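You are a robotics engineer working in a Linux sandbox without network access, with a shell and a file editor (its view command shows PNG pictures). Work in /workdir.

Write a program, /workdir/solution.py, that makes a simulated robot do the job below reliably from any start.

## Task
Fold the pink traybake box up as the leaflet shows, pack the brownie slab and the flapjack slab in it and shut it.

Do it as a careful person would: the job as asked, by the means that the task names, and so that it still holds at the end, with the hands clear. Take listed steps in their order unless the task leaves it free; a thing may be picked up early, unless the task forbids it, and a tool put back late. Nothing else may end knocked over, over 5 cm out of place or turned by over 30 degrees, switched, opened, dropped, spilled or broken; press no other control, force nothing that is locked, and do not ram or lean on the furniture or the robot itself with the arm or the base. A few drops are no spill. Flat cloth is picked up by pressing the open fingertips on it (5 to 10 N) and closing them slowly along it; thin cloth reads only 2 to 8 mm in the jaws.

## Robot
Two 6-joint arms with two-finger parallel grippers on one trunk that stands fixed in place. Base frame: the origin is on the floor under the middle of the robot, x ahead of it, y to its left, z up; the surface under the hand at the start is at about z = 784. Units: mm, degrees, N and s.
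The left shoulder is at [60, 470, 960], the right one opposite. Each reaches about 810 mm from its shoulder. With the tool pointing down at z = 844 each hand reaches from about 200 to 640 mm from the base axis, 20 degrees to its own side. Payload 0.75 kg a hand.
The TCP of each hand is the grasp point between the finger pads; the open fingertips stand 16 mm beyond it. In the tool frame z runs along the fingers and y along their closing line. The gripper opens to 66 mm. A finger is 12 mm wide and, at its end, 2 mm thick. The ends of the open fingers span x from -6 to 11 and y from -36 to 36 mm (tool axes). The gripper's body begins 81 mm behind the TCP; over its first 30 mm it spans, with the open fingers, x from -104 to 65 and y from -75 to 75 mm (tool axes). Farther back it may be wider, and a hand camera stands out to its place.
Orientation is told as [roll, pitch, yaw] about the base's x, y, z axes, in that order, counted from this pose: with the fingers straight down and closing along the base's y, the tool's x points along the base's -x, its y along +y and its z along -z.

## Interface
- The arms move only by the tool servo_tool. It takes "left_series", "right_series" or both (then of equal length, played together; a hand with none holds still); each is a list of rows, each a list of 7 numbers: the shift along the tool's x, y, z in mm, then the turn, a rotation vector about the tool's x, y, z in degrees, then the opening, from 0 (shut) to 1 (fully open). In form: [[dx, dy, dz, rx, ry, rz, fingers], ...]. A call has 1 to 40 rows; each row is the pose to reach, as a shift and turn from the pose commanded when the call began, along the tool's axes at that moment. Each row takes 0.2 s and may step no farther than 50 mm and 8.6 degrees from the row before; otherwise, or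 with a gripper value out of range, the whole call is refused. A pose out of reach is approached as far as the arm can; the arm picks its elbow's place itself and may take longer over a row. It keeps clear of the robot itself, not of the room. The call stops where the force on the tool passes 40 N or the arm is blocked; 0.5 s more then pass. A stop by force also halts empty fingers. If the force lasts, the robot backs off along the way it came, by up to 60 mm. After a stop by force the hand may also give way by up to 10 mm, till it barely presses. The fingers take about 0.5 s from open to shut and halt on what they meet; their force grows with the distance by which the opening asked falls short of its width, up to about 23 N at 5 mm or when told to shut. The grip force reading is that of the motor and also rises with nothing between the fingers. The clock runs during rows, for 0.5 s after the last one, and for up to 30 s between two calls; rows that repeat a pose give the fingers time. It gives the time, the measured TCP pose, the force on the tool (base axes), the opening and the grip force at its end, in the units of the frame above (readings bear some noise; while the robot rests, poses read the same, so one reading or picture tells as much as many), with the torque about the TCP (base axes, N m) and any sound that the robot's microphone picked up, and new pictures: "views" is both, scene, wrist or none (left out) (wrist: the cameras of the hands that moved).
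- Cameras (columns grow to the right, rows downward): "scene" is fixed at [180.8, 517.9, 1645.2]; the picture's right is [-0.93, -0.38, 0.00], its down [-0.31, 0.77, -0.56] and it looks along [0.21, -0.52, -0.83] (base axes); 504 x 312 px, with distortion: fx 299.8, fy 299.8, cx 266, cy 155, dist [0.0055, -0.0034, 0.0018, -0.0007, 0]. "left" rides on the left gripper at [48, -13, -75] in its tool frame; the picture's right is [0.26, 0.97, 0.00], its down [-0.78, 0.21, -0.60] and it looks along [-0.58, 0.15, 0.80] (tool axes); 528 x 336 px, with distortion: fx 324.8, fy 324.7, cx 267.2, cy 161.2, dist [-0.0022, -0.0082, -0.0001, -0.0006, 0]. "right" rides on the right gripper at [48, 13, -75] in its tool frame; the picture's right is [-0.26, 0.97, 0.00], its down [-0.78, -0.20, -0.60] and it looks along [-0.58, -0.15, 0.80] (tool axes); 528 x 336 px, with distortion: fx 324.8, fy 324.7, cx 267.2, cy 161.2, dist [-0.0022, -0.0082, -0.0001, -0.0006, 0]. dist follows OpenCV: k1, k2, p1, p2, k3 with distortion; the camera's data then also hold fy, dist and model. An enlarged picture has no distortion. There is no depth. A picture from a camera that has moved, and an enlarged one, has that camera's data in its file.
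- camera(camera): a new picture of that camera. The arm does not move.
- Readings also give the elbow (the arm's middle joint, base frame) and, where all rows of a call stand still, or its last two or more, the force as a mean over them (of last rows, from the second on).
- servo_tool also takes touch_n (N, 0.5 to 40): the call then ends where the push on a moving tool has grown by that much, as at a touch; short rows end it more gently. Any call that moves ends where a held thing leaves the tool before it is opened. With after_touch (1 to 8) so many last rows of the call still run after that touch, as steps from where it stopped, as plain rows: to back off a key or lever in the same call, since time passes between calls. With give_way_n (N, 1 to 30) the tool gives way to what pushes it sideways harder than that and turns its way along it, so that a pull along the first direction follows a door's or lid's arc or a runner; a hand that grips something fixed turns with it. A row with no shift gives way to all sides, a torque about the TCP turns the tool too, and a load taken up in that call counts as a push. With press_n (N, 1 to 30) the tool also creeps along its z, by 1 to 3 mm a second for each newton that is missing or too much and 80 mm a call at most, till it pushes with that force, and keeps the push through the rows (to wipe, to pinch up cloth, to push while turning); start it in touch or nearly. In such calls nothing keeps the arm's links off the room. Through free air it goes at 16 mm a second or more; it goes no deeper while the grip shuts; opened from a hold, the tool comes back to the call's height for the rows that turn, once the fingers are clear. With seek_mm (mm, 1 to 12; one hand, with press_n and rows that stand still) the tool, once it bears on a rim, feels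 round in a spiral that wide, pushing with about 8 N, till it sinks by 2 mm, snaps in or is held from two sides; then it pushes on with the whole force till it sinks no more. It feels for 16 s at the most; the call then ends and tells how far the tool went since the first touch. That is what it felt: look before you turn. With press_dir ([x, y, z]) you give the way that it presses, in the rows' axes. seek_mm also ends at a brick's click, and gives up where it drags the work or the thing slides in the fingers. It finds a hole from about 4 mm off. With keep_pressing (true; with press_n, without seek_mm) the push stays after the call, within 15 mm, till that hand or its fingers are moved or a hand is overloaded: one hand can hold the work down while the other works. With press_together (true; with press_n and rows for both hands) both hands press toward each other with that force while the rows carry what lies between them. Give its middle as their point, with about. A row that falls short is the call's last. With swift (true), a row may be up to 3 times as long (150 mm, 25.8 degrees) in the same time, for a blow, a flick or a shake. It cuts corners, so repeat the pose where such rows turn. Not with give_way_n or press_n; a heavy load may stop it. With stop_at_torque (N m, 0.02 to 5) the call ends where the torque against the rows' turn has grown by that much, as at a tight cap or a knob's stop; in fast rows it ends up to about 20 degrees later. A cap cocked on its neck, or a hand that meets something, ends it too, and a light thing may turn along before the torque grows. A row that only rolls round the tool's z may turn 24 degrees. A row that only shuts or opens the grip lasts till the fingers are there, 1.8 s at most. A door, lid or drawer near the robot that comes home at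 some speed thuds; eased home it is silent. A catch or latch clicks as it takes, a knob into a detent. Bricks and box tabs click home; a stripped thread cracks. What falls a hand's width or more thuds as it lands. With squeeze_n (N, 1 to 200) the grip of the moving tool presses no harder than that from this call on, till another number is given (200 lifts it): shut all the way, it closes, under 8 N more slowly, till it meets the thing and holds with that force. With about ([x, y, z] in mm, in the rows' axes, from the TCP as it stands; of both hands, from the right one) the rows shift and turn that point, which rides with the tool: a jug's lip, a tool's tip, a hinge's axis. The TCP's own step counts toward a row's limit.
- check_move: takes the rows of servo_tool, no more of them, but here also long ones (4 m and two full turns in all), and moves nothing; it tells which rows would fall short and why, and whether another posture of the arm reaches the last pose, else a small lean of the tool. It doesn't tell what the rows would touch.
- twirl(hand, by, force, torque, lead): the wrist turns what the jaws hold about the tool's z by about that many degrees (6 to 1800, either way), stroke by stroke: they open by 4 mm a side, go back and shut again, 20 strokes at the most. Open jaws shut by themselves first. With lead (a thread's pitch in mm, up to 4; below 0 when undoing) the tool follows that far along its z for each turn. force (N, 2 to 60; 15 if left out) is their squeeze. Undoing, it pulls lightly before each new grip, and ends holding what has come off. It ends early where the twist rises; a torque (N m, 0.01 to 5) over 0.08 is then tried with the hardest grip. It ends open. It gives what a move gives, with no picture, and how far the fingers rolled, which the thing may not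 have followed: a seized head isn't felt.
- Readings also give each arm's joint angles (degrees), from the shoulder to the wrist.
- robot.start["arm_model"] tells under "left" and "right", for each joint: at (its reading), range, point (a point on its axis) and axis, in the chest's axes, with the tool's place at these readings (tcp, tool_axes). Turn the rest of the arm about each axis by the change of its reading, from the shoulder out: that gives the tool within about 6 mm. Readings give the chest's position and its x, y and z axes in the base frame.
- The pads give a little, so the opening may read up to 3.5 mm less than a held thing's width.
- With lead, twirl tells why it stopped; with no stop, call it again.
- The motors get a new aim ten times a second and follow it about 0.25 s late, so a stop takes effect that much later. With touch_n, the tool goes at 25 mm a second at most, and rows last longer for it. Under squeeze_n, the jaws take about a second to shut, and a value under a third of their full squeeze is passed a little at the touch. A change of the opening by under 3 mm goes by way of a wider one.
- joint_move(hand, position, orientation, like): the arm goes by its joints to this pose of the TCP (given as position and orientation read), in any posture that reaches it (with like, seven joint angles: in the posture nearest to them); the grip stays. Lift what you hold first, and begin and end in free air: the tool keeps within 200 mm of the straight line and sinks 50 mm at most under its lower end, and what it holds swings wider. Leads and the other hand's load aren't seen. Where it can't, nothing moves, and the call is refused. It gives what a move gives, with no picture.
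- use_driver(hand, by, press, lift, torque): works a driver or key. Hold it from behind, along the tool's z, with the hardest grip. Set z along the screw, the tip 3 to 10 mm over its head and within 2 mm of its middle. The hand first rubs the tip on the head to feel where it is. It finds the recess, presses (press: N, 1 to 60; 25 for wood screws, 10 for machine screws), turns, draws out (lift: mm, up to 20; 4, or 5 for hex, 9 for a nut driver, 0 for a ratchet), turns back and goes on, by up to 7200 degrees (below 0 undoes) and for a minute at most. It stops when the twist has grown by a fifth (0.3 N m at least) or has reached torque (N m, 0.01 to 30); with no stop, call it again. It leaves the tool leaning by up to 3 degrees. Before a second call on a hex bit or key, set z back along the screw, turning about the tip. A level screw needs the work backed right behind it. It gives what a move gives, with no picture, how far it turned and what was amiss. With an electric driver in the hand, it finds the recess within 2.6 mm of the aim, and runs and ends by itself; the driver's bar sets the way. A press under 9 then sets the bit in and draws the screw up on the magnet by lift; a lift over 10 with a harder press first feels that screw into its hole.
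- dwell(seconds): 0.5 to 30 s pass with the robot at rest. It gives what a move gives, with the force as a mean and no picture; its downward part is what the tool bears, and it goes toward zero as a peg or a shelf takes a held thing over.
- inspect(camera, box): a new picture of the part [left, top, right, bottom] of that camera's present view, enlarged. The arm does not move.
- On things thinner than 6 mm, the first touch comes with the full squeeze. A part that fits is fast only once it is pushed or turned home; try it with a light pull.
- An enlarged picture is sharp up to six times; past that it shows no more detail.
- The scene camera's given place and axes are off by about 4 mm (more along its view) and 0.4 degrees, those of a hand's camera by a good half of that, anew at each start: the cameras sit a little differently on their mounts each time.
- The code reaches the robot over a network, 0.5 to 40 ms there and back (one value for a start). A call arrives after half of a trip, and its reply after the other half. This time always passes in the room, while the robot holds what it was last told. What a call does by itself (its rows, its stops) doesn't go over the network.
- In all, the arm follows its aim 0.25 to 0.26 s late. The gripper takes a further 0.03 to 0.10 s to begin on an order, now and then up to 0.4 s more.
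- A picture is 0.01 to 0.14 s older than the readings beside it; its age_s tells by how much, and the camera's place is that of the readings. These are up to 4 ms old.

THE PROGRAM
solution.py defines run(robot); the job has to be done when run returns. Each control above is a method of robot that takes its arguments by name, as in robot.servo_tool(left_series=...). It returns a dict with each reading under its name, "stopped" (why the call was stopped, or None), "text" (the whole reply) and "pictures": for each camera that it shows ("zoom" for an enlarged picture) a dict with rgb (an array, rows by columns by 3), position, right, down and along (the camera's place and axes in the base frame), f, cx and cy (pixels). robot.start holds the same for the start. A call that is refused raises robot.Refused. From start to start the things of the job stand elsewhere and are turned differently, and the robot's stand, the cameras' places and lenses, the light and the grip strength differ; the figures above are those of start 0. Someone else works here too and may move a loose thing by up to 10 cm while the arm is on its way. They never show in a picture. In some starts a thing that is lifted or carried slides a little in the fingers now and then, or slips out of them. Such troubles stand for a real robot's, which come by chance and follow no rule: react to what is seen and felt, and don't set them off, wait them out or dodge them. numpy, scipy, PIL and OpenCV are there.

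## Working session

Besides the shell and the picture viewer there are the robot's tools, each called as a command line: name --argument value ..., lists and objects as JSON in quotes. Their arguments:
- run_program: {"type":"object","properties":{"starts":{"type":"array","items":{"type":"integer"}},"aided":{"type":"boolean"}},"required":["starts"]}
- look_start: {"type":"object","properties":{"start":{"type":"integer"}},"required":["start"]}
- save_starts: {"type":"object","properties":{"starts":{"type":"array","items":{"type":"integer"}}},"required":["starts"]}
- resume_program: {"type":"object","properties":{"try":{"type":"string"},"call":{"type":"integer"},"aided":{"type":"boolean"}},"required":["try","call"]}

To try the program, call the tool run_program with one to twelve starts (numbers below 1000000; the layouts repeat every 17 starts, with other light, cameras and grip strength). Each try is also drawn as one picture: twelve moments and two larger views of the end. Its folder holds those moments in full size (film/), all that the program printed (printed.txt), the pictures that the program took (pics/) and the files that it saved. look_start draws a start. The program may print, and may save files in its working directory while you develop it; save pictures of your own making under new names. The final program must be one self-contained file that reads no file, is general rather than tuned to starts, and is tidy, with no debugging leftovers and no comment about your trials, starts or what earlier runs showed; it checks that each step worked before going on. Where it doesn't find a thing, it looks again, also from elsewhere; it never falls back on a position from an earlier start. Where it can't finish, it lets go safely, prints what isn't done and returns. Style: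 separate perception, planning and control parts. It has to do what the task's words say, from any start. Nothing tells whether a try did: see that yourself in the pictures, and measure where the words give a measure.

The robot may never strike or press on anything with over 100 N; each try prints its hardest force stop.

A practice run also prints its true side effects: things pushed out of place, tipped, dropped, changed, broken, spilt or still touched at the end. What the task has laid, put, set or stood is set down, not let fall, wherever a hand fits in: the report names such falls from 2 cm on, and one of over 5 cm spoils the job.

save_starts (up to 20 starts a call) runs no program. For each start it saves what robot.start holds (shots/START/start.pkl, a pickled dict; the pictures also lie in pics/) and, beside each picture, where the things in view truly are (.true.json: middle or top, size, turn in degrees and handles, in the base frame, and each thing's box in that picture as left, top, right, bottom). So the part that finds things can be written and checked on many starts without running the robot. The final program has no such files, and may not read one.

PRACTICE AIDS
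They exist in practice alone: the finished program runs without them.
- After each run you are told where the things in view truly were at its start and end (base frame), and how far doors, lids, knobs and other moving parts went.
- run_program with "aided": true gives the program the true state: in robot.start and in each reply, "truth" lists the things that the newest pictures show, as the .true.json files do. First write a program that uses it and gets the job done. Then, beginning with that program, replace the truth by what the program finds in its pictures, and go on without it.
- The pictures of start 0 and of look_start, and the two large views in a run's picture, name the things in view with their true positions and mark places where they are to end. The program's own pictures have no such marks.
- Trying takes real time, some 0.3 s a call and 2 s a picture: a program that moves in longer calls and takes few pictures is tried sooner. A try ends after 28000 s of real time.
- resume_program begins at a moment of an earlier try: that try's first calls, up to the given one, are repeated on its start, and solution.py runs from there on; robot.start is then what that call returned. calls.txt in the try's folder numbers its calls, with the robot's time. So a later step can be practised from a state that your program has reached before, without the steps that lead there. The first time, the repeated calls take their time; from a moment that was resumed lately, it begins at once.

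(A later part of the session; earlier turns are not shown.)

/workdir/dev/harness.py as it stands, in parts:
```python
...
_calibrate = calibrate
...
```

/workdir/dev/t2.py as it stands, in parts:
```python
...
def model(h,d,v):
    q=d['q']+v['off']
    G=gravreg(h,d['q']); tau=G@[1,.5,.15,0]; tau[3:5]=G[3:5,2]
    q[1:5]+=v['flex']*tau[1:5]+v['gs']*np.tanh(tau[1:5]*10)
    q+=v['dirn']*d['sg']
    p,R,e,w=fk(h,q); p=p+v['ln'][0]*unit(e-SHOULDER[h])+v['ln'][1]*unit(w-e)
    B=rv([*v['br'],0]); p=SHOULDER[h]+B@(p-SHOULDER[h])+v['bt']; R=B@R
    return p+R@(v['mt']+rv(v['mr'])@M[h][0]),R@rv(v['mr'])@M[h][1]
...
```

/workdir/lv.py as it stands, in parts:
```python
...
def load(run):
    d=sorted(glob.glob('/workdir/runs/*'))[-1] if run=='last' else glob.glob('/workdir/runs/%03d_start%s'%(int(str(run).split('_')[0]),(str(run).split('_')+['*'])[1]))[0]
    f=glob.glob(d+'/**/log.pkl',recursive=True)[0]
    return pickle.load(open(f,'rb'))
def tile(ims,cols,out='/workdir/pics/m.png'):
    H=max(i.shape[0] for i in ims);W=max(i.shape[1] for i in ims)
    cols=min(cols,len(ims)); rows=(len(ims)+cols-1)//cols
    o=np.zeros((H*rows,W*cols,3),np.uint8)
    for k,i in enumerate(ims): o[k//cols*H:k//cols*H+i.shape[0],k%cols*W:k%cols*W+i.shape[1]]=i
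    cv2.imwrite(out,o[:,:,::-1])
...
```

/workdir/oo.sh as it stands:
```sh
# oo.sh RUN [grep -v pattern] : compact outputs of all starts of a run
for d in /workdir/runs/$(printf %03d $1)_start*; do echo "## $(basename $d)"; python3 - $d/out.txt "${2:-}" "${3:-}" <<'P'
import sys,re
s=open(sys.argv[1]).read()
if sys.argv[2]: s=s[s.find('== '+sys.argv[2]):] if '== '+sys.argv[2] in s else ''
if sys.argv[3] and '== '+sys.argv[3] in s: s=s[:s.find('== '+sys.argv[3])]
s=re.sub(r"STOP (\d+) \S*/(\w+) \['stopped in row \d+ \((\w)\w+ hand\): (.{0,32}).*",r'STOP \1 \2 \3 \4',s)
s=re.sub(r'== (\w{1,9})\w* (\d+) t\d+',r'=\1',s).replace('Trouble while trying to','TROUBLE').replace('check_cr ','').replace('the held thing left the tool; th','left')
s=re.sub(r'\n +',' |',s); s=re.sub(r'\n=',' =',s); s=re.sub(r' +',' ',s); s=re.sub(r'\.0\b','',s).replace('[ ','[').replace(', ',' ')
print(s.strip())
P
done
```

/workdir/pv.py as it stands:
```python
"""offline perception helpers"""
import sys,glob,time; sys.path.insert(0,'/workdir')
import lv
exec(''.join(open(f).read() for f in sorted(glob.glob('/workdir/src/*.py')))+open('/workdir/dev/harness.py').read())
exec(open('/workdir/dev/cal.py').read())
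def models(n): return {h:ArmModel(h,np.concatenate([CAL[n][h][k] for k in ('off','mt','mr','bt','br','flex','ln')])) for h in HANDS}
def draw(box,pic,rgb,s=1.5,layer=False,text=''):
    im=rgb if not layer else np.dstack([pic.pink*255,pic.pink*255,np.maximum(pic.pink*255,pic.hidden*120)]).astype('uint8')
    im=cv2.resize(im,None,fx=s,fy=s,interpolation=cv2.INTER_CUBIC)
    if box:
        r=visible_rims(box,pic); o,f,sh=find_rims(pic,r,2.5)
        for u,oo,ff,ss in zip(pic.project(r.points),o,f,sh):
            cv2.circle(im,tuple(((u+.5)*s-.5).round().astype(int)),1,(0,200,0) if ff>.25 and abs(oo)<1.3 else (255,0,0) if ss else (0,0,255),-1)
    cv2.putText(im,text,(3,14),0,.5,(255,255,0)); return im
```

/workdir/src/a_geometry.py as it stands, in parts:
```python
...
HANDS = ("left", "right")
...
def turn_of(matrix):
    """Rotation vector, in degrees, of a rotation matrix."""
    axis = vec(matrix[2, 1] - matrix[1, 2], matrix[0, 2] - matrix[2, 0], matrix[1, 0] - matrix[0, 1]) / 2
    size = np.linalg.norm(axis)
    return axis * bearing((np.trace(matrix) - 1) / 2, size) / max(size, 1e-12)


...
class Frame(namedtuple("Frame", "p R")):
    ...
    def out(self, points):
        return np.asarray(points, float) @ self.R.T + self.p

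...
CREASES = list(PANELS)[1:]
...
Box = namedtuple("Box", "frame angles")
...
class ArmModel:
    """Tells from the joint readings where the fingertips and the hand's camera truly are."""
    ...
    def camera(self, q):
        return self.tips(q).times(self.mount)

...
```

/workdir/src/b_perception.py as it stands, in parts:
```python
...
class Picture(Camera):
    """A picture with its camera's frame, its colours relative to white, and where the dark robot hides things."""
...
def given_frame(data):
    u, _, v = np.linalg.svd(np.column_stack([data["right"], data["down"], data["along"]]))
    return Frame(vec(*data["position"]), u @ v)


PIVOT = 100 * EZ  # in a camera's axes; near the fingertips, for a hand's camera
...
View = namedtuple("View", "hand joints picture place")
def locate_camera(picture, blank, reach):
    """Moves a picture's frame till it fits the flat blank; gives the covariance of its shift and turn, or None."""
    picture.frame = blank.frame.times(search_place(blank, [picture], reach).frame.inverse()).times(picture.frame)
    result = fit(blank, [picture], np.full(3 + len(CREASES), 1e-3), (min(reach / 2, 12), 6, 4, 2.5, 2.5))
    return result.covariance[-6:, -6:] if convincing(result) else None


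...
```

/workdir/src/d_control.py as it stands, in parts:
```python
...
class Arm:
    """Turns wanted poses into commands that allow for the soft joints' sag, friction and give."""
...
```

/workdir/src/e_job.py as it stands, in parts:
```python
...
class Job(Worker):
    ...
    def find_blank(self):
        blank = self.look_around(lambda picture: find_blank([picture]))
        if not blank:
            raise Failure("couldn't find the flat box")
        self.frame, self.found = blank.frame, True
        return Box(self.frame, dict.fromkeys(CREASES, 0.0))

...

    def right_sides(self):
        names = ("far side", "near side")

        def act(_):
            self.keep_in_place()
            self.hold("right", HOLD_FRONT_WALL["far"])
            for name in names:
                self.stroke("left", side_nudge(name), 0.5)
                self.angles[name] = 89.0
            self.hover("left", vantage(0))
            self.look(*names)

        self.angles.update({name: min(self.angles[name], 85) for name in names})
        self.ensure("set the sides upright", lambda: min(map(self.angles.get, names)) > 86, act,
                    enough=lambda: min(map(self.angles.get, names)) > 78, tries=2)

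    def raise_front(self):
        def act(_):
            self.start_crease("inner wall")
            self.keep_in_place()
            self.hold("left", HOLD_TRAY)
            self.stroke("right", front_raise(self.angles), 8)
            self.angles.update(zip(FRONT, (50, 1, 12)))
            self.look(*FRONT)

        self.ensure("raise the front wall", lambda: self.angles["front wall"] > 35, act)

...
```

```bash
cd /workdir && ./oo.sh 61 start_creases lock_front 2>&1 | sed -e 's/ERR\[[^]]*\]/E/g; s/|[0-9]* /|/g; s/pinch //g; s/right_si //; s/raise_fr //' | cut -c1-520 | paste - - | cut -c13-; echo; ./oo.sh 61 fold_lid_panels 2>&1 | sed -e 's/ERR\[[^]]*\]/E/g; s/|[0-9]* /|/g; s/pinch //g; s/drag ([^)]*)/d/g' | cut -c1-620 | paste - - | cut -c13-
```

```text
68	=start_cre |NS=12 |FS=12 |IW=8 =fold_side |NS=87 NFE=-13 NBE=-13 |FS=87 FFE=-13 FBE=-13 =fold_ears |FS=77 FBE=86 |NS=82 NBE=86 |NS=78 NFE=85 |FFE=88 =right_sid |NS=88 FS=88 =raise_fro |FR=50 IW=11
69	=start_cre |NS=12 |FS=12 |IW=10 =fold_side |NS=88 NFE=-17 NBE=-17 |FS=87 FFE=-13 FBE=-13 =fold_ears |FS=77 FBE=86 |NS=83 NBE=88 |NS=77 NFE=84 |FS=73 FFE=87 =right_sid |NS=89 FS=88 =raise_fro |FR=50 IW=12
71	=start_cre |NS=12 |E FS=12 |IW=9 =fold_side |(410 179 0.2) NS=87 NFE=-12 NBE=-12 |FS=88 FFE=-14 FBE=-14(-5~1) =fold_ears |FS=77 FBE=88 |NS=81 NBE=87 |NS=76 NFE=85 |FFE=89 =right_sid |NS=88 FS=88 =raise_fro |FR=50 IW=12(+3~4)
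73	=start_cre |NS=12 |FS=10 |IW=11 =fold_side |NS=88 NFE=-14 NBE=-14 |FS=86 FFE=-11 FBE=-11 =fold_ears |FS=77 FBE=86 |NS=82 NBE=86 |NS=77 NFE=84 |FS=73 FFE=87 =right_sid |NS=88 FS=87 =raise_fro |FR=50 IW=13
74	
76	=start_cre |NS=12 |FS=12 |IW=10 =fold_side |NS=88 NFE=-14 NBE=-13 |FS=87 FFE=-13 FBE=-13 =fold_ears |FS=76 FBE=88 |NS=82 NBE=85 |NS=78 NFE=84 |FFE=88 =right_sid |NS=88 FS=88 =raise_fro |FR=50 IW=12
77	=start_cre |NS=12 |FS=11 |IW=9 =fold_side |NS=88 NFE=-13 NBE=-13 |FS=87 FFE=-12 FBE=-12 =fold_ears |FS=77 FBE=86 |NS=82 NBE=86 |NS=77 NFE=84 |FS=72 FFE=86 =right_sid |NS=88 FS=88 =raise_fro |FR=50 IW=12
79	=start_cre |NS=12 |FS=11 |IW=10 =fold_side |NS=87 NFE=-13 NBE=-13 |FS=87 FFE=-13 FBE=-13 =fold_ears |FS=76 FBE=87 |NS=82 NBE=86 |NS=77 NFE=83 |FFE=86 =right_sid |NS=88 FS=88 =raise_fro |FR=50 IW=12(+9~5)
80	=start_cre |NS=12 |FS=12 |IW=10 =fold_side |NS=87 NFE=-13 NBE=-13 |FS=87 FFE=-13 FBE=-13 =fold_ears |FS=76 FBE=86 |NS=83 NBE=87 |NS=78 NFE=84 |FS=72 FFE=87 =right_sid |(404 178 2.6) NS=88 FS=88 =raise_fro |FR=50 IW=12
81	=start_cre |NS=12 |FS=11 |IW=11 =fold_side |NS=88 NFE=-16 NBE=-16 |(391 214 1.9) FS=86 FFE=-11 FBE=-11 =fold_ears |FS=77 FBE=86 |NS=83 NBE=86 |NS=78 NFE=85 |FS=73 FFE=88 =right_sid |NS=89 FS=87 =raise_fro |FR=50 IW=13
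82	=start_cre |NS=12 |FS=12 |IW=10 =fold_side |NS=88 NFE=-13 NBE=-13 |FS=88 FFE=-13 FBE=-13 =fold_ears |FS=78 FBE=86 |NS=82 NBE=86 |NS=79 NFE=85 |FFE=88 =right_sid |NS=88 FS=88 =raise_fro |FR=50 IW=13(+5~3)
83	=start_cre |NS=12 |FS=12 |IW=9 =fold_side |(403 178 -1.5) NS=88 NFE=-15 NBE=-15 |FS=88 FFE=-14 FBE=-14 =fold_ears |FS=77 FBE=87 |NS=82 NBE=86 |NS=78 NFE=84 |FFE=88 =right_sid |NS=89 FS=88 =raise_fro |FR=50 IW=12

68	=fold_lid_ |d |NW=14 |FW=14 |FL=13 |NW=94 |FW=98 |FL=62 =raise_bac |raise_ba FBE=85 |lift_lid BW=7? FL=60 |raise_ba BW=43? L=9 FL=60 =shut |lower_li BW=90 L=58 FL=60(+3~1) NW=94(-6~1) NBE=90 FBE=90 |press_li L=94(-5~0) FL=85(-24~1) =back_off =end
69	=fold_lid_ |d |NW=14 |FW=14 |FL=13 |NW=96 |FW=97 |FL=63 =raise_bac |raise_ba FBE=85 |lift_lid BW=7? FL=61 |raise_ba BW=43? L=9 FL=61 =shut |lower_li BW=90 L=61 FL=61 FBE=90(-3~4) |press_li L=94(-5~0) FL=85(-24~1) =back_off =end
71	=fold_lid_ |d |NW=13 |FW=14 |FL=14 |NW=95 |FW=95 |FL=64 =raise_bac |raise_ba FBE=87 |lift_lid BW=7? FL=62 |raise_ba BW=43? L=9 FL=62 =shut |lower_li BW=90 L=59 FL=62 NBE=90(-4~1) FBE=90(-3~4) |press_li L=94(-4~1) FL=85(+5~10) =back_off =end
73	=fold_lid_ |grip_wal NBE=85(-7~2) |grip_wal r [0 -65 62] err [4 8 28] w31 |grip_wal r [1 -61 65] err [5 12 31] w0
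g the box within reach: the front wall isn't in the jaws |bring_to FR=41 FBE=84 |grip_wal r [-3 -66 60] err [1 7 26] w31 |grip_wal r [1 -66 62] err [5 7 28] w0	TROUBLE bring the box within reach: the front wall isn't in the jaws |bring_to (410 102 -0) FBE=84 |grip_wal r [1 -66 60] err [5 7 26] w31 |grip_wal r [3 -66 62] err [7 7 28] w0
g the box within reach: the front wall isn't in the jaws |bring_to (414 113 0.3) FBE=84	EXC Failure("couldn't bring the box within reach") [('fold_lid_panels' 1864) ('bring_to' 1603) ('ensure' 1406)] |peek (414 113 0.3)
74	
76	=fold_lid_ |d |NW=14 |FW=14 |FL=13 |NW=93 |E FW=91 |FL=61 =raise_bac |raise_ba FBE=86 |lift_lid BW=7? FL=59 |raise_ba E BW=43? L=9 FL=59 =shut |lower_li BW=90 L=60 FL=59(+4~2) NW=93(-6~2) NBE=90 FBE=90(-3~4) |press_li L=95(-4~0) FL=85(+5~10) =back_off =end
77	=fold_lid_ |d |NW=14 |FR=93? WT=98? |FR=89? WT=94 FW=14 |FL=13 |NW=94 |E FW=93 |FL=63 =raise_bac |raise_ba FBE=85 |lift_lid E BW=7? FL=62 |raise_ba BW=43? L=9 FL=62 =shut |lower_li BW=90 L=60 FL=62(+4~2) NBE=90(-4~0) FBE=90(-3~4) |press_li L=94(-5~0) FL=85(-24~1) =back_off =end
79	=fold_lid_ |d |NW=13 |FW=13 |FL=13 |NW=96 |FW=97 |FL=64 =raise_bac |raise_ba FBE=86 |lift_lid BW=7? FL=62 |raise_ba BW=43? L=9 FL=62 =shut |lower_li BW=90 L=61 FL=62(+3~1) NBE=90 FBE=90 |press_li L=94(-4~0) FL=85(+5~10) =back_off =end
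80	=fold_lid_ |d |NW=14 |FW=14 |FL=13 |NW=97 |FW=97 |FL=63 =raise_bac |raise_ba FBE=85 |lift_lid BW=7? FL=62 |raise_ba BW=43? L=9 FL=62 =shut |lower_li BW=90 L=60 FL=62 FBE=90(-6~1) |press_li L=94(-3~0) FL=86(+4~10) =back_off =end
81	=fold_lid_ |d |NW=14 |FW=13 |FL=14 |NW=95 |FW=93 |FL=64 =raise_bac |raise_ba FBE=85 |lift_lid BW=7? FL=62 |raise_ba BW=43? L=9 FL=62 =shut |lower_li BW=90 L=59 FL=61(+4~1) NBE=90 FBE=90(-3~4) |press_li E L=94(-5~0) FL=85(+5~10) =back_off =end
82	=fold_lid_ |d |NW=14 |FW=14 |FL=13 |NW=94 |E FW=94 |FL=62 =raise_bac |grip_wal FBE=85(-6~2) |raise_ba FBE=85 |lift_lid BW=7 FL=59 |raise_ba E BW=43 L=9 FL=59 =shut |lower_li BW=90 L=58 FL=59(+4~2) NBE=90 FBE=90(-6~1) |press_li E L=94(-4~0) FL=86(-24~0) =back_off =end
83	=fold_lid_ |grip_wal NBE=86(-8~3) |d |NW=13 |FW=7 |FL=14 |NW=95 |E FW=92 |FL=62 =raise_bac |raise_ba FBE=86 |lift_lid BW=7? FL=62 |raise_ba BW=43? L=9 FL=62 =shut |lower_li BW=90 L=59 FL=62 NBE=90(-4~0) |press_li L=93 FL=87(+3~10) =back_off =end
```

```bash
cd /workdir && cat > t/cv.py <<'E'
import sys; sys.path.insert(0,"/workdir")
from pv import *
import pv
L=lv.load(sys.argv[1]); views=[]; last=None; rgbs=[]
for e in L:
    r=e['r']
    if 'left_joint angles' in r: last=r
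    for c,p in (r.get('pictures') or {}).items():
        if c=='zoom' and not views: blank=find_blank([Picture(p,given_frame(p),(1.5,.05))])
        elif c!='zoom':
            a=Arm(c,last); views.append(View(c,a.joints,Picture(p,a.model.camera(a.joints),(10,3)),0)); rgbs.append(p['rgb'])
    if 'cal' in e: break
m,b,v=pv._calibrate(views,[Box(blank.frame,dict.fromkeys(CREASES,0.))],{h:ArmModel(h) for h in HANDS})
ims=[]
for x,rgb in zip(views,rgbs):
    if not any(x is y for y in v):
        x.picture.frame=m[x.hand].camera(x.joints); f0=x.picture.frame
        c=locate_camera(x.picture,b[0],10); f=x.picture.frame
        print(x.hand,c is not None,f.out(PIVOT)-f0.out(PIVOT),turn_of(f.R@f0.R.T))
        ims.append(draw(b[0],x.picture,rgb,0.9,False,x.hand))
lv.tile(ims,3)
E
python3 t/cv.py 61_74
```

```text
left False [-0.1 -2.1  1.5] [2.1 0.3 0.1]
left False [ 1.6  2.  -2.7] [0.3 0.2 0.1]
left False [ 1.9 -2.2 -1.3] [ 1.2 -0.2  0.1]
right False [-2.7 -7.4  3.7] [ 4.  -1.3 -0.4]
right False [-1.6 -0.1  0.5] [ 0.2 -0.4  0.5]
right False [-2.  -0.8 -1.1] [ 0.1 -0.3  0.2]
```

```bash
cd /workdir && ls && wc -l src/*.py && cat mk.py && cat dev/x1.py
```

```text
G.py
__pycache__
ar.py
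ca.py
cl.py
design.py
dev
dry.py
ed.py
ev.py
geo.py
keep
lk.py
lv.py
mk.py
mk.sh
mont.py
o.sh
oo.sh
pics
pn.py
pv.py
rg.py
runs
sc.py
se.py
shots
sl.py
slabs.pkl
solution.py
src
src_v1
st.py
start0
sv.py
t
  329 src/a_geometry.py
  415 src/b_perception.py
  398 src/c_planning.py
  242 src/d_control.py
  597 src/e_job.py
 1981 total
"""mk.py EXP.py [RUN STEP] : build a dev solution.py (optionally resuming after STEP of RUN)"""
import sys,glob,pickle,base64,zlib,numpy as np
s=''.join(open(f).read() for f in sorted(glob.glob('/workdir/src/*.py')))+open('/workdir/dev/harness.py').read()
if len(sys.argv)>2:
    r=sys.argv[2].split('_')+['*']; d=glob.glob('/workdir/runs/%03d_start%s'%(int(r[0]),r[1]))[0]; c=pickle.load(open(d+'/ckpt.pkl','rb'))[sys.argv[3]]
    s+='BLOB=%r\n'%base64.b64encode(zlib.compress(pickle.dumps(c))); print('resume',d.split('/')[-1],'call',c[0])
open('/workdir/solution.py','w').write(s+open(sys.argv[1]).read()); compile(s,'s','exec')
USE_TRUTH = False
```

View /workdir/pics/m.png

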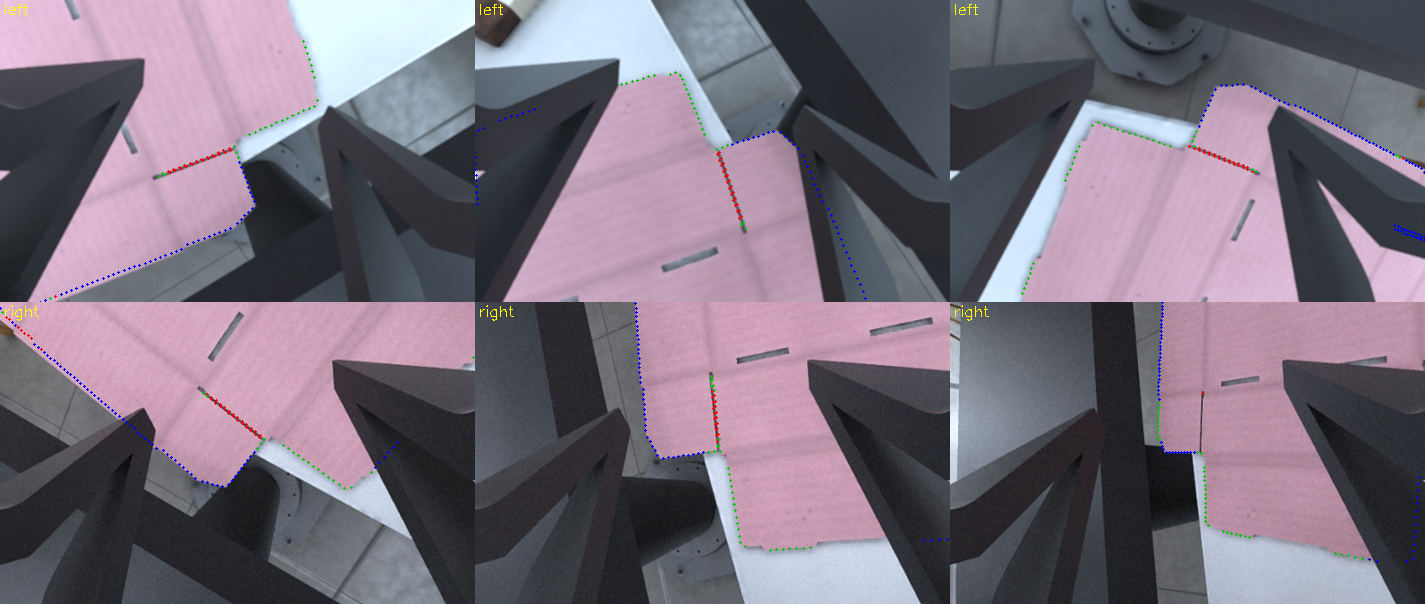

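```bash
cd /workdir && cat src/a_geometry.py
```

```text
"""Fold the pink traybake box, pack the brownie and the flapjack in it and shut it.

The file has four parts: geometry (box, hand and arm models), perception (finding
things and calibrating the arms from pictures), planning (hand paths in the box's
frame) and control (running the paths, and the job with its checks).

Box frame: origin on the table under the middle of the base, Y toward the lid,
X toward the far side wall, Z up. Units are mm, degrees, N and s.
"""
import re
from collections import namedtuple
from contextlib import suppress
from copy import copy
from itertools import product

import cv2
import numpy as np
from scipy import ndimage
from scipy.spatial import ConvexHull

# =============================================================================
# Geometry
# =============================================================================

TABLE_Z = 784.0
TABLE_FRICTION = 0.58
HANDS = ("left", "right")
OTHER = {"left": "right", "right": "left"}
EX, EY, EZ = np.eye(3)


def vec(*values):
    return np.array(values, float)


def unit(v):
    return np.asarray(v, float) / np.linalg.norm(v)


def units(rows):
    return rows / (np.linalg.norm(rows, axis=-1, keepdims=True) + 1e-12)


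def sin(degrees):
    return np.sin(np.radians(degrees))


def cos(degrees):
    return np.cos(np.radians(degrees))


def bearing(x, y):
    return np.degrees(np.arctan2(y, x))


def wrap(degrees, period=360.0):
    return (degrees + period / 2) % period - period / 2


def turn(rotation_vector):
    """Rotation matrix of a rotation vector in degrees."""
    return cv2.Rodrigues(np.radians(np.asarray(rotation_vector, float)))[0]


def turn_of(matrix):
    """Rotation vector, in degrees, of a rotation matrix."""
    axis = vec(matrix[2, 1] - matrix[1, 2], matrix[0, 2] - matrix[2, 0], matrix[1, 0] - matrix[0, 1]) / 2
    size = np.linalg.norm(axis)
    return axis * bearing((np.trace(matrix) - 1) / 2, size) / max(size, 1e-12)


def about_y(degrees):
    c, s = cos(degrees), sin(degrees)
    return np.array([[c, 0, s], [0, 1, 0], [-s, 0, c]])


def about_z(degrees):
    c, s = cos(degrees), sin(degrees)
    return np.array([[c, -s, 0], [s, c, 0], [0, 0, 1]])


class Frame(namedtuple("Frame", "p R")):
    """A rigid placement: origin p and axes R (as columns)."""

    @staticmethod
    def on_table(x, y, yaw):
        return Frame(vec(x, y, TABLE_Z), about_z(yaw))

    @property
    def yaw(self):
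        return bearing(self.R[0, 0], self.R[1, 0])

    def out(self, points):
        return np.asarray(points, float) @ self.R.T + self.p

    def into(self, points):
        return (np.asarray(points, float) - self.p) @ self.R

    def times(self, other):
        return Frame(self.out(other.p), self.R @ other.R)

    def inverse(self):
        return Frame(-self.p @ self.R, self.R.T)


# ---- the box ----------------------------------------------------------------

CARD = 2.8
SIDES = {"near": -1, "far": 1}
Panel = namedtuple("Panel", "parent hinge outward outline")


def _panels():
    """The blank's panels as they lie flat, each after the panel that it hangs on."""
    def across(*half):
        return np.array(list(half) + [(-x, y) for x, y in half[::-1]], float)

    def strip(parent, y, *half):
        return Panel(parent, vec(0, y, CARD / 2), np.sign(y) * EY, across(*half))

    panels = {
        "base": Panel(None, None, None, across((81.5, -76.5), (81.5, 76.5))),
        "front wall": strip("base", -76.5, (83.1, -76.5), (83.1, -135.6)),
        "wall top": strip("front wall", -135.6, (78.7, -135.6), (78.7, -142.5)),
        "inner wall": strip("wall top", -142.5, (78.7, -142.5), (75.6, -198.1), (62, -198.1), (60, -201.1),
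                            (29, -201.1), (27, -198.1)),
        "back wall": strip("base", 76.5, (81.4, 76.5), (81.4, 135.6)),
        "lid": strip("back wall", 135.6, (77.7, 135.6), (77.7, 278.7)),
        "flap": strip("lid", 278.7, (72.2, 278.7), (60.5, 328.3)),
    }
    ear = np.array([(84.5, 73.2), (138.8, 73.2), (138.8, 112.3), (129, 132.3), (84.5, 132.3)])
    wall = np.array([(81.5, -73.4), (140.7, -73.4), (140.7, 73.4), (81.5, 73.4)])
    wing = np.array([(77.7, 141.9), (91.5, 146.7), (104.7, 157.6), (117.3, 174.7), (128.3, 197.8),
                     (128.3, 251), (77.7, 270.7)])
    for side, sx in SIDES.items():
        panels[f"{side} side"] = Panel("base", vec(81.5 * sx, 0, CARD / 2), sx * EX, wall * (sx, 1))
        panels[f"{side} wing"] = Panel("lid", vec(77 * sx, 0, CARD / 2), sx * EX, wing * (sx, 1))
        for end, sy in (("front", -1), ("back", 1)):
            panels[f"{side} {end} ear"] = Panel(f"{side} side", vec(0, 73.2 * sy, CARD / 2), sy * EY, ear * (sx, sy))
    return panels


PANELS = _panels()
CREASES = list(PANELS)[1:]
FRONT = ("front wall", "wall top", "inner wall")
BACK = ("back wall", "lid", "flap")
LOCKED = dict.fromkeys([*FRONT, *(f"{side} {part}" for side in SIDES for part in ("side", "front ear"))], 90.0)
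SPRUNG_OPEN = dict(zip(FRONT, (52, 45, 60)))  # where the rolled front comes to rest if its tabs haven't caught
Box = namedtuple("Box", "frame angles")


def hangs_on(name, crease):
    return name is not None and (name == crease or hangs_on(PANELS[name].parent, crease))


def slope(name, angles):
    """By how much a panel is turned by its own crease and the parallel ones that it hangs on."""
    return sum(angle for crease, angle in angles.items() if hangs_on(name, crease))


def panel_frames(angles):
    """For each panel, the frame that takes its points from the flat blank to the folded box."""
    frames = {"base": Frame(np.zeros(3), np.eye(3))}
    for name, panel in PANELS.items():
        if panel.parent:
            R = turn(np.cross(panel.outward, EZ) * angles.get(name, 0.0))
            frames[name] = frames[panel.parent].times(Frame(panel.hinge - R @ panel.hinge, R))
    return frames


def lifted(points, z):
    return np.column_stack([points, np.full(len(points), z)])


def rim_points(outline, step):
    """Points about `step` apart round a polygon."""
    return np.vstack([np.linspace(a, b, int(np.linalg.norm(b - a) / step) + 1, endpoint=False)
                      for a, b in zip(outline, np.roll(outline, -1, 0))])


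def box_corners(angles):
    return np.vstack([frame.out(lifted(PANELS[name].outline, 0)) for name, frame in panel_frames(angles).items()])


def rest_angle(held_at):
    """Where a crease springs back to after it has been held at an angle for some seconds."""
    return 0.64 * max(0.0, held_at - 12)


SLABS = ("brownie", "flapjack")
SLAB = vec(46, 110, 18)  # a slab's frame lies on the table, with Y along its length
SLAB_CORNERS = np.array([(1, 1, 0), (-1, 1, 0), (-1, -1, 0), (1, -1, 0)]) * SLAB / 2
BAND = 50.0  # length of the paper band round its middle

# ---- the hand ---------------------------------------------------------------

OPEN = 66.0
TIP = vec(2.5, 0, 16)  # the point midway between the fingertips, in the tool frame
DOWN = np.diag([-1.0, 1.0, -1.0])


class Solid:
    """A convex body."""

    def __init__(self, points):
        self.points = np.array(points, float)
        self.planes = np.unique(ConvexHull(self.points).equations.round(6), axis=0)

    @staticmethod
    def of_slices(*slices):
        """From rectangles (z, x from, x to, y from, y to)."""
        return Solid([(x, y, z) for z, x0, x1, y0, y1 in slices for x in (x0, x1) for y in (y0, y1)])

    def distance(self, points):
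        """A lower bound of each point's distance; negative inside."""
        return (points @ self.planes[:, :3].T + self.planes[:, 3]).max(-1)


# In tool axes, from TIP; the finger is the one on the +y side, with the jaws shut.
FINGER = Solid.of_slices((0, -5.2, 5.2, 0, 2.3), (-58, -23, 26, 5, 27), (-72, -27, 28, 6, 30), (-90, -19, 19, 6, 30))
PALM = (
    Solid.of_slices((-86, -19, 23, -76, 76), (-112, -19, 23, -76, 76)),  # rail
    Solid.of_slices((-100, -30, 32, -22, 22), (-225, -30, 30, -28, 28)),  # motor and wrist
    Solid.of_slices((-115, -108, -30, -23, 23), (-155, -108, -30, -23, 23)),  # bracket
    Solid.of_slices((-88, 30, 66, -28, 28), (-116, 30, 66, -28, 28)),  # camera
)


def finger_distance(points, gap, side):
    """Distance from one finger (side +1 or -1) of points given in the hand's frame."""
    return FINGER.distance(points * (1, side, 1) - gap / 2 * EY)


def hand_distance(points, gap):
    return np.min([finger_distance(points, gap, side) for side in (1, -1)] + [s.distance(points) for s in PALM], 0)


def hand_corners(gap):
    """The corners of each of the hand's solids."""
    return [(FINGER.points + gap / 2 * EY) * (1, side, 1) for side in (1, -1)] + [s.points for s in PALM]


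# ---- the arms ---------------------------------------------------------------

SHOULDER = {"left": vec(60, 470, 960), "right": vec(60, -470, 960)}
MIRROR = {"left": -1, "right": 1}
UPPER_ARM, FOREARM, WRIST_TO_TCP = vec(59.55, 0, 300), 300.0, 199.7
JOINT_RANGE = np.array([[-175, 175], [-104, 70], [24, 178], [-172, 172], [-103, 124], [-172, 172.0]])
STAND_FRONT, STAND_TOP = 182.0, 833.0
Chain = namedtuple("Chain", "points axes tool")


def chain(hand, q):
    """A point on each joint's axis, the axes, and the tool's frame."""
    s, shoulder = MIRROR[hand], SHOULDER[hand]
    R0 = about_z(s * q[0])
    R1 = R0 @ about_y(q[1])
    R2 = R1 @ about_y(q[2])
    R3 = R2 @ about_z(s * q[3])
    R = R3 @ about_y(q[4]) @ about_z(s * q[5])
    elbow = shoulder + R1 @ UPPER_ARM
    wrist = elbow + FOREARM * R2[:, 2]
    return Chain(np.array([shoulder, shoulder, elbow, wrist, wrist, wrist]),
                 np.array([s * EZ, R0[:, 1], R0[:, 1], s * R2[:, 2], R3[:, 1], s * R[:, 2]]),
                 Frame(wrist + WRIST_TO_TCP * R[:, 2], R))


def joints_for(hand, tool):
    """Joint angles, elbow up and wrist bent down, for a tool frame; the arm is straight where it is too far."""
    s = MIRROR[hand]
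    w = tool.p - WRIST_TO_TCP * tool.R[:, 2] - SHOULDER[hand]
    upper, crank = np.linalg.norm(UPPER_ARM), bearing(UPPER_ARM[2], UPPER_ARM[0])
    bend = np.degrees(np.arccos(np.clip((w @ w - upper ** 2 - FOREARM ** 2) / (2 * upper * FOREARM), -1, 1)))
    swing = bearing(w[0], w[1])
    lift = bearing(w[2], np.hypot(w[0], w[1])) - bearing(upper + FOREARM * cos(bend), FOREARM * sin(bend))
    M = (about_z(swing) @ about_y(lift + bend)).T @ tool.R
    return vec(s * swing, lift - crank, bend + crank, s * bearing(M[0, 2], M[1, 2]),
               bearing(M[2, 2], np.hypot(M[0, 2], M[1, 2])), s * bearing(-M[2, 0], M[2, 1]))


def gravity_levers(links):
    """Gravity's torque on each joint per unit of weight out along the upper arm, forearm, tool z and tool x."""
    points, axes, tool = links
    arms = np.array([(points[2] - points[1]) / FOREARM, (points[3] - points[2]) / FOREARM, tool.R[:, 2], tool.R[:, 0]])
    levers = np.outer(axes[:, 1], arms[:, 0]) - np.outer(axes[:, 0], arms[:, 1])
    levers[2:, 0] = levers[3:, 1] = 0
    return levers


class ArmModel:
    """Tells from the joint readings where the fingertips and the hand's camera truly are."""

    # Unknowns: joint offsets, camera shift and tilt, stand shift and tilt, flex under weight, link lengths.
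    OFFSET, CAMERA_SHIFT, CAMERA_TILT = slice(0, 6), slice(6, 9), slice(9, 12)
    STAND_SHIFT, STAND_TILT, FLEX, LENGTH = slice(12, 15), slice(15, 17), slice(17, 21), slice(21, 23)
    USUAL = np.r_[np.zeros(17), 0, 0.3, 0, 0, -1.5, -0.7]
    SPREAD = np.r_[[1.5] * 3, [3] * 3, [2.3] * 3, [0.25] * 3, 4, 4, 2, 0.7, 0.7, 0.7, 0.7, 0.4, 0.4, 2, 2]

    def __init__(self, hand, errors=USUAL):
        self.hand, self.errors = hand, np.array(errors)
        s = MIRROR[hand]
        right, along = unit([-0.2559 * s, 0.9667, 0]), unit([-0.5767, -0.15266 * s, 0.8025])
        mount = Frame(vec(47.7, 12.65 * s, -74.8), np.column_stack([right, np.cross(along, right), along]))
        self.mount = Frame(errors[self.CAMERA_SHIFT] - TIP, turn(errors[self.CAMERA_TILT])).times(mount)
        tilt = turn([*errors[self.STAND_TILT], 0])
        self.stand = Frame(SHOULDER[hand] - tilt @ SHOULDER[hand] + errors[self.STAND_SHIFT], tilt)

    def tips(self, q):
        levers = gravity_levers(chain(self.hand, q))
        load = np.r_[levers[1:3] @ (1, 0.5, 0.15, 0), levers[3:5, 2]]
        points, _, tool = chain(self.hand, q + self.errors[self.OFFSET] + np.r_[0, self.errors[self.FLEX] * load, 0])
        longer = self.errors[self.LENGTH] @ (points[2:4] - points[1:3]) / FOREARM
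        return self.stand.times(Frame(tool.out(TIP) + longer, tool.R))

    def camera(self, q):
        return self.tips(q).times(self.mount)

    def readings_for(self, tips):
        """The joint readings at which the fingertips are truly at this frame."""
        aim = Frame(tips.p - tips.R @ TIP - 15 * unit(tips.p - SHOULDER[self.hand]), tips.R)
        for _ in range(4):
            got = self.tips(joints_for(self.hand, aim))
            aim = Frame(aim.p + tips.p - got.p, tips.R @ got.R.T @ aim.R)
        return joints_for(self.hand, aim)


def reachable(model, tips):
    q = model.readings_for(tips)
    return bool(np.all(q > JOINT_RANGE[:, 0]) and np.all(q < JOINT_RANGE[:, 1]))
```

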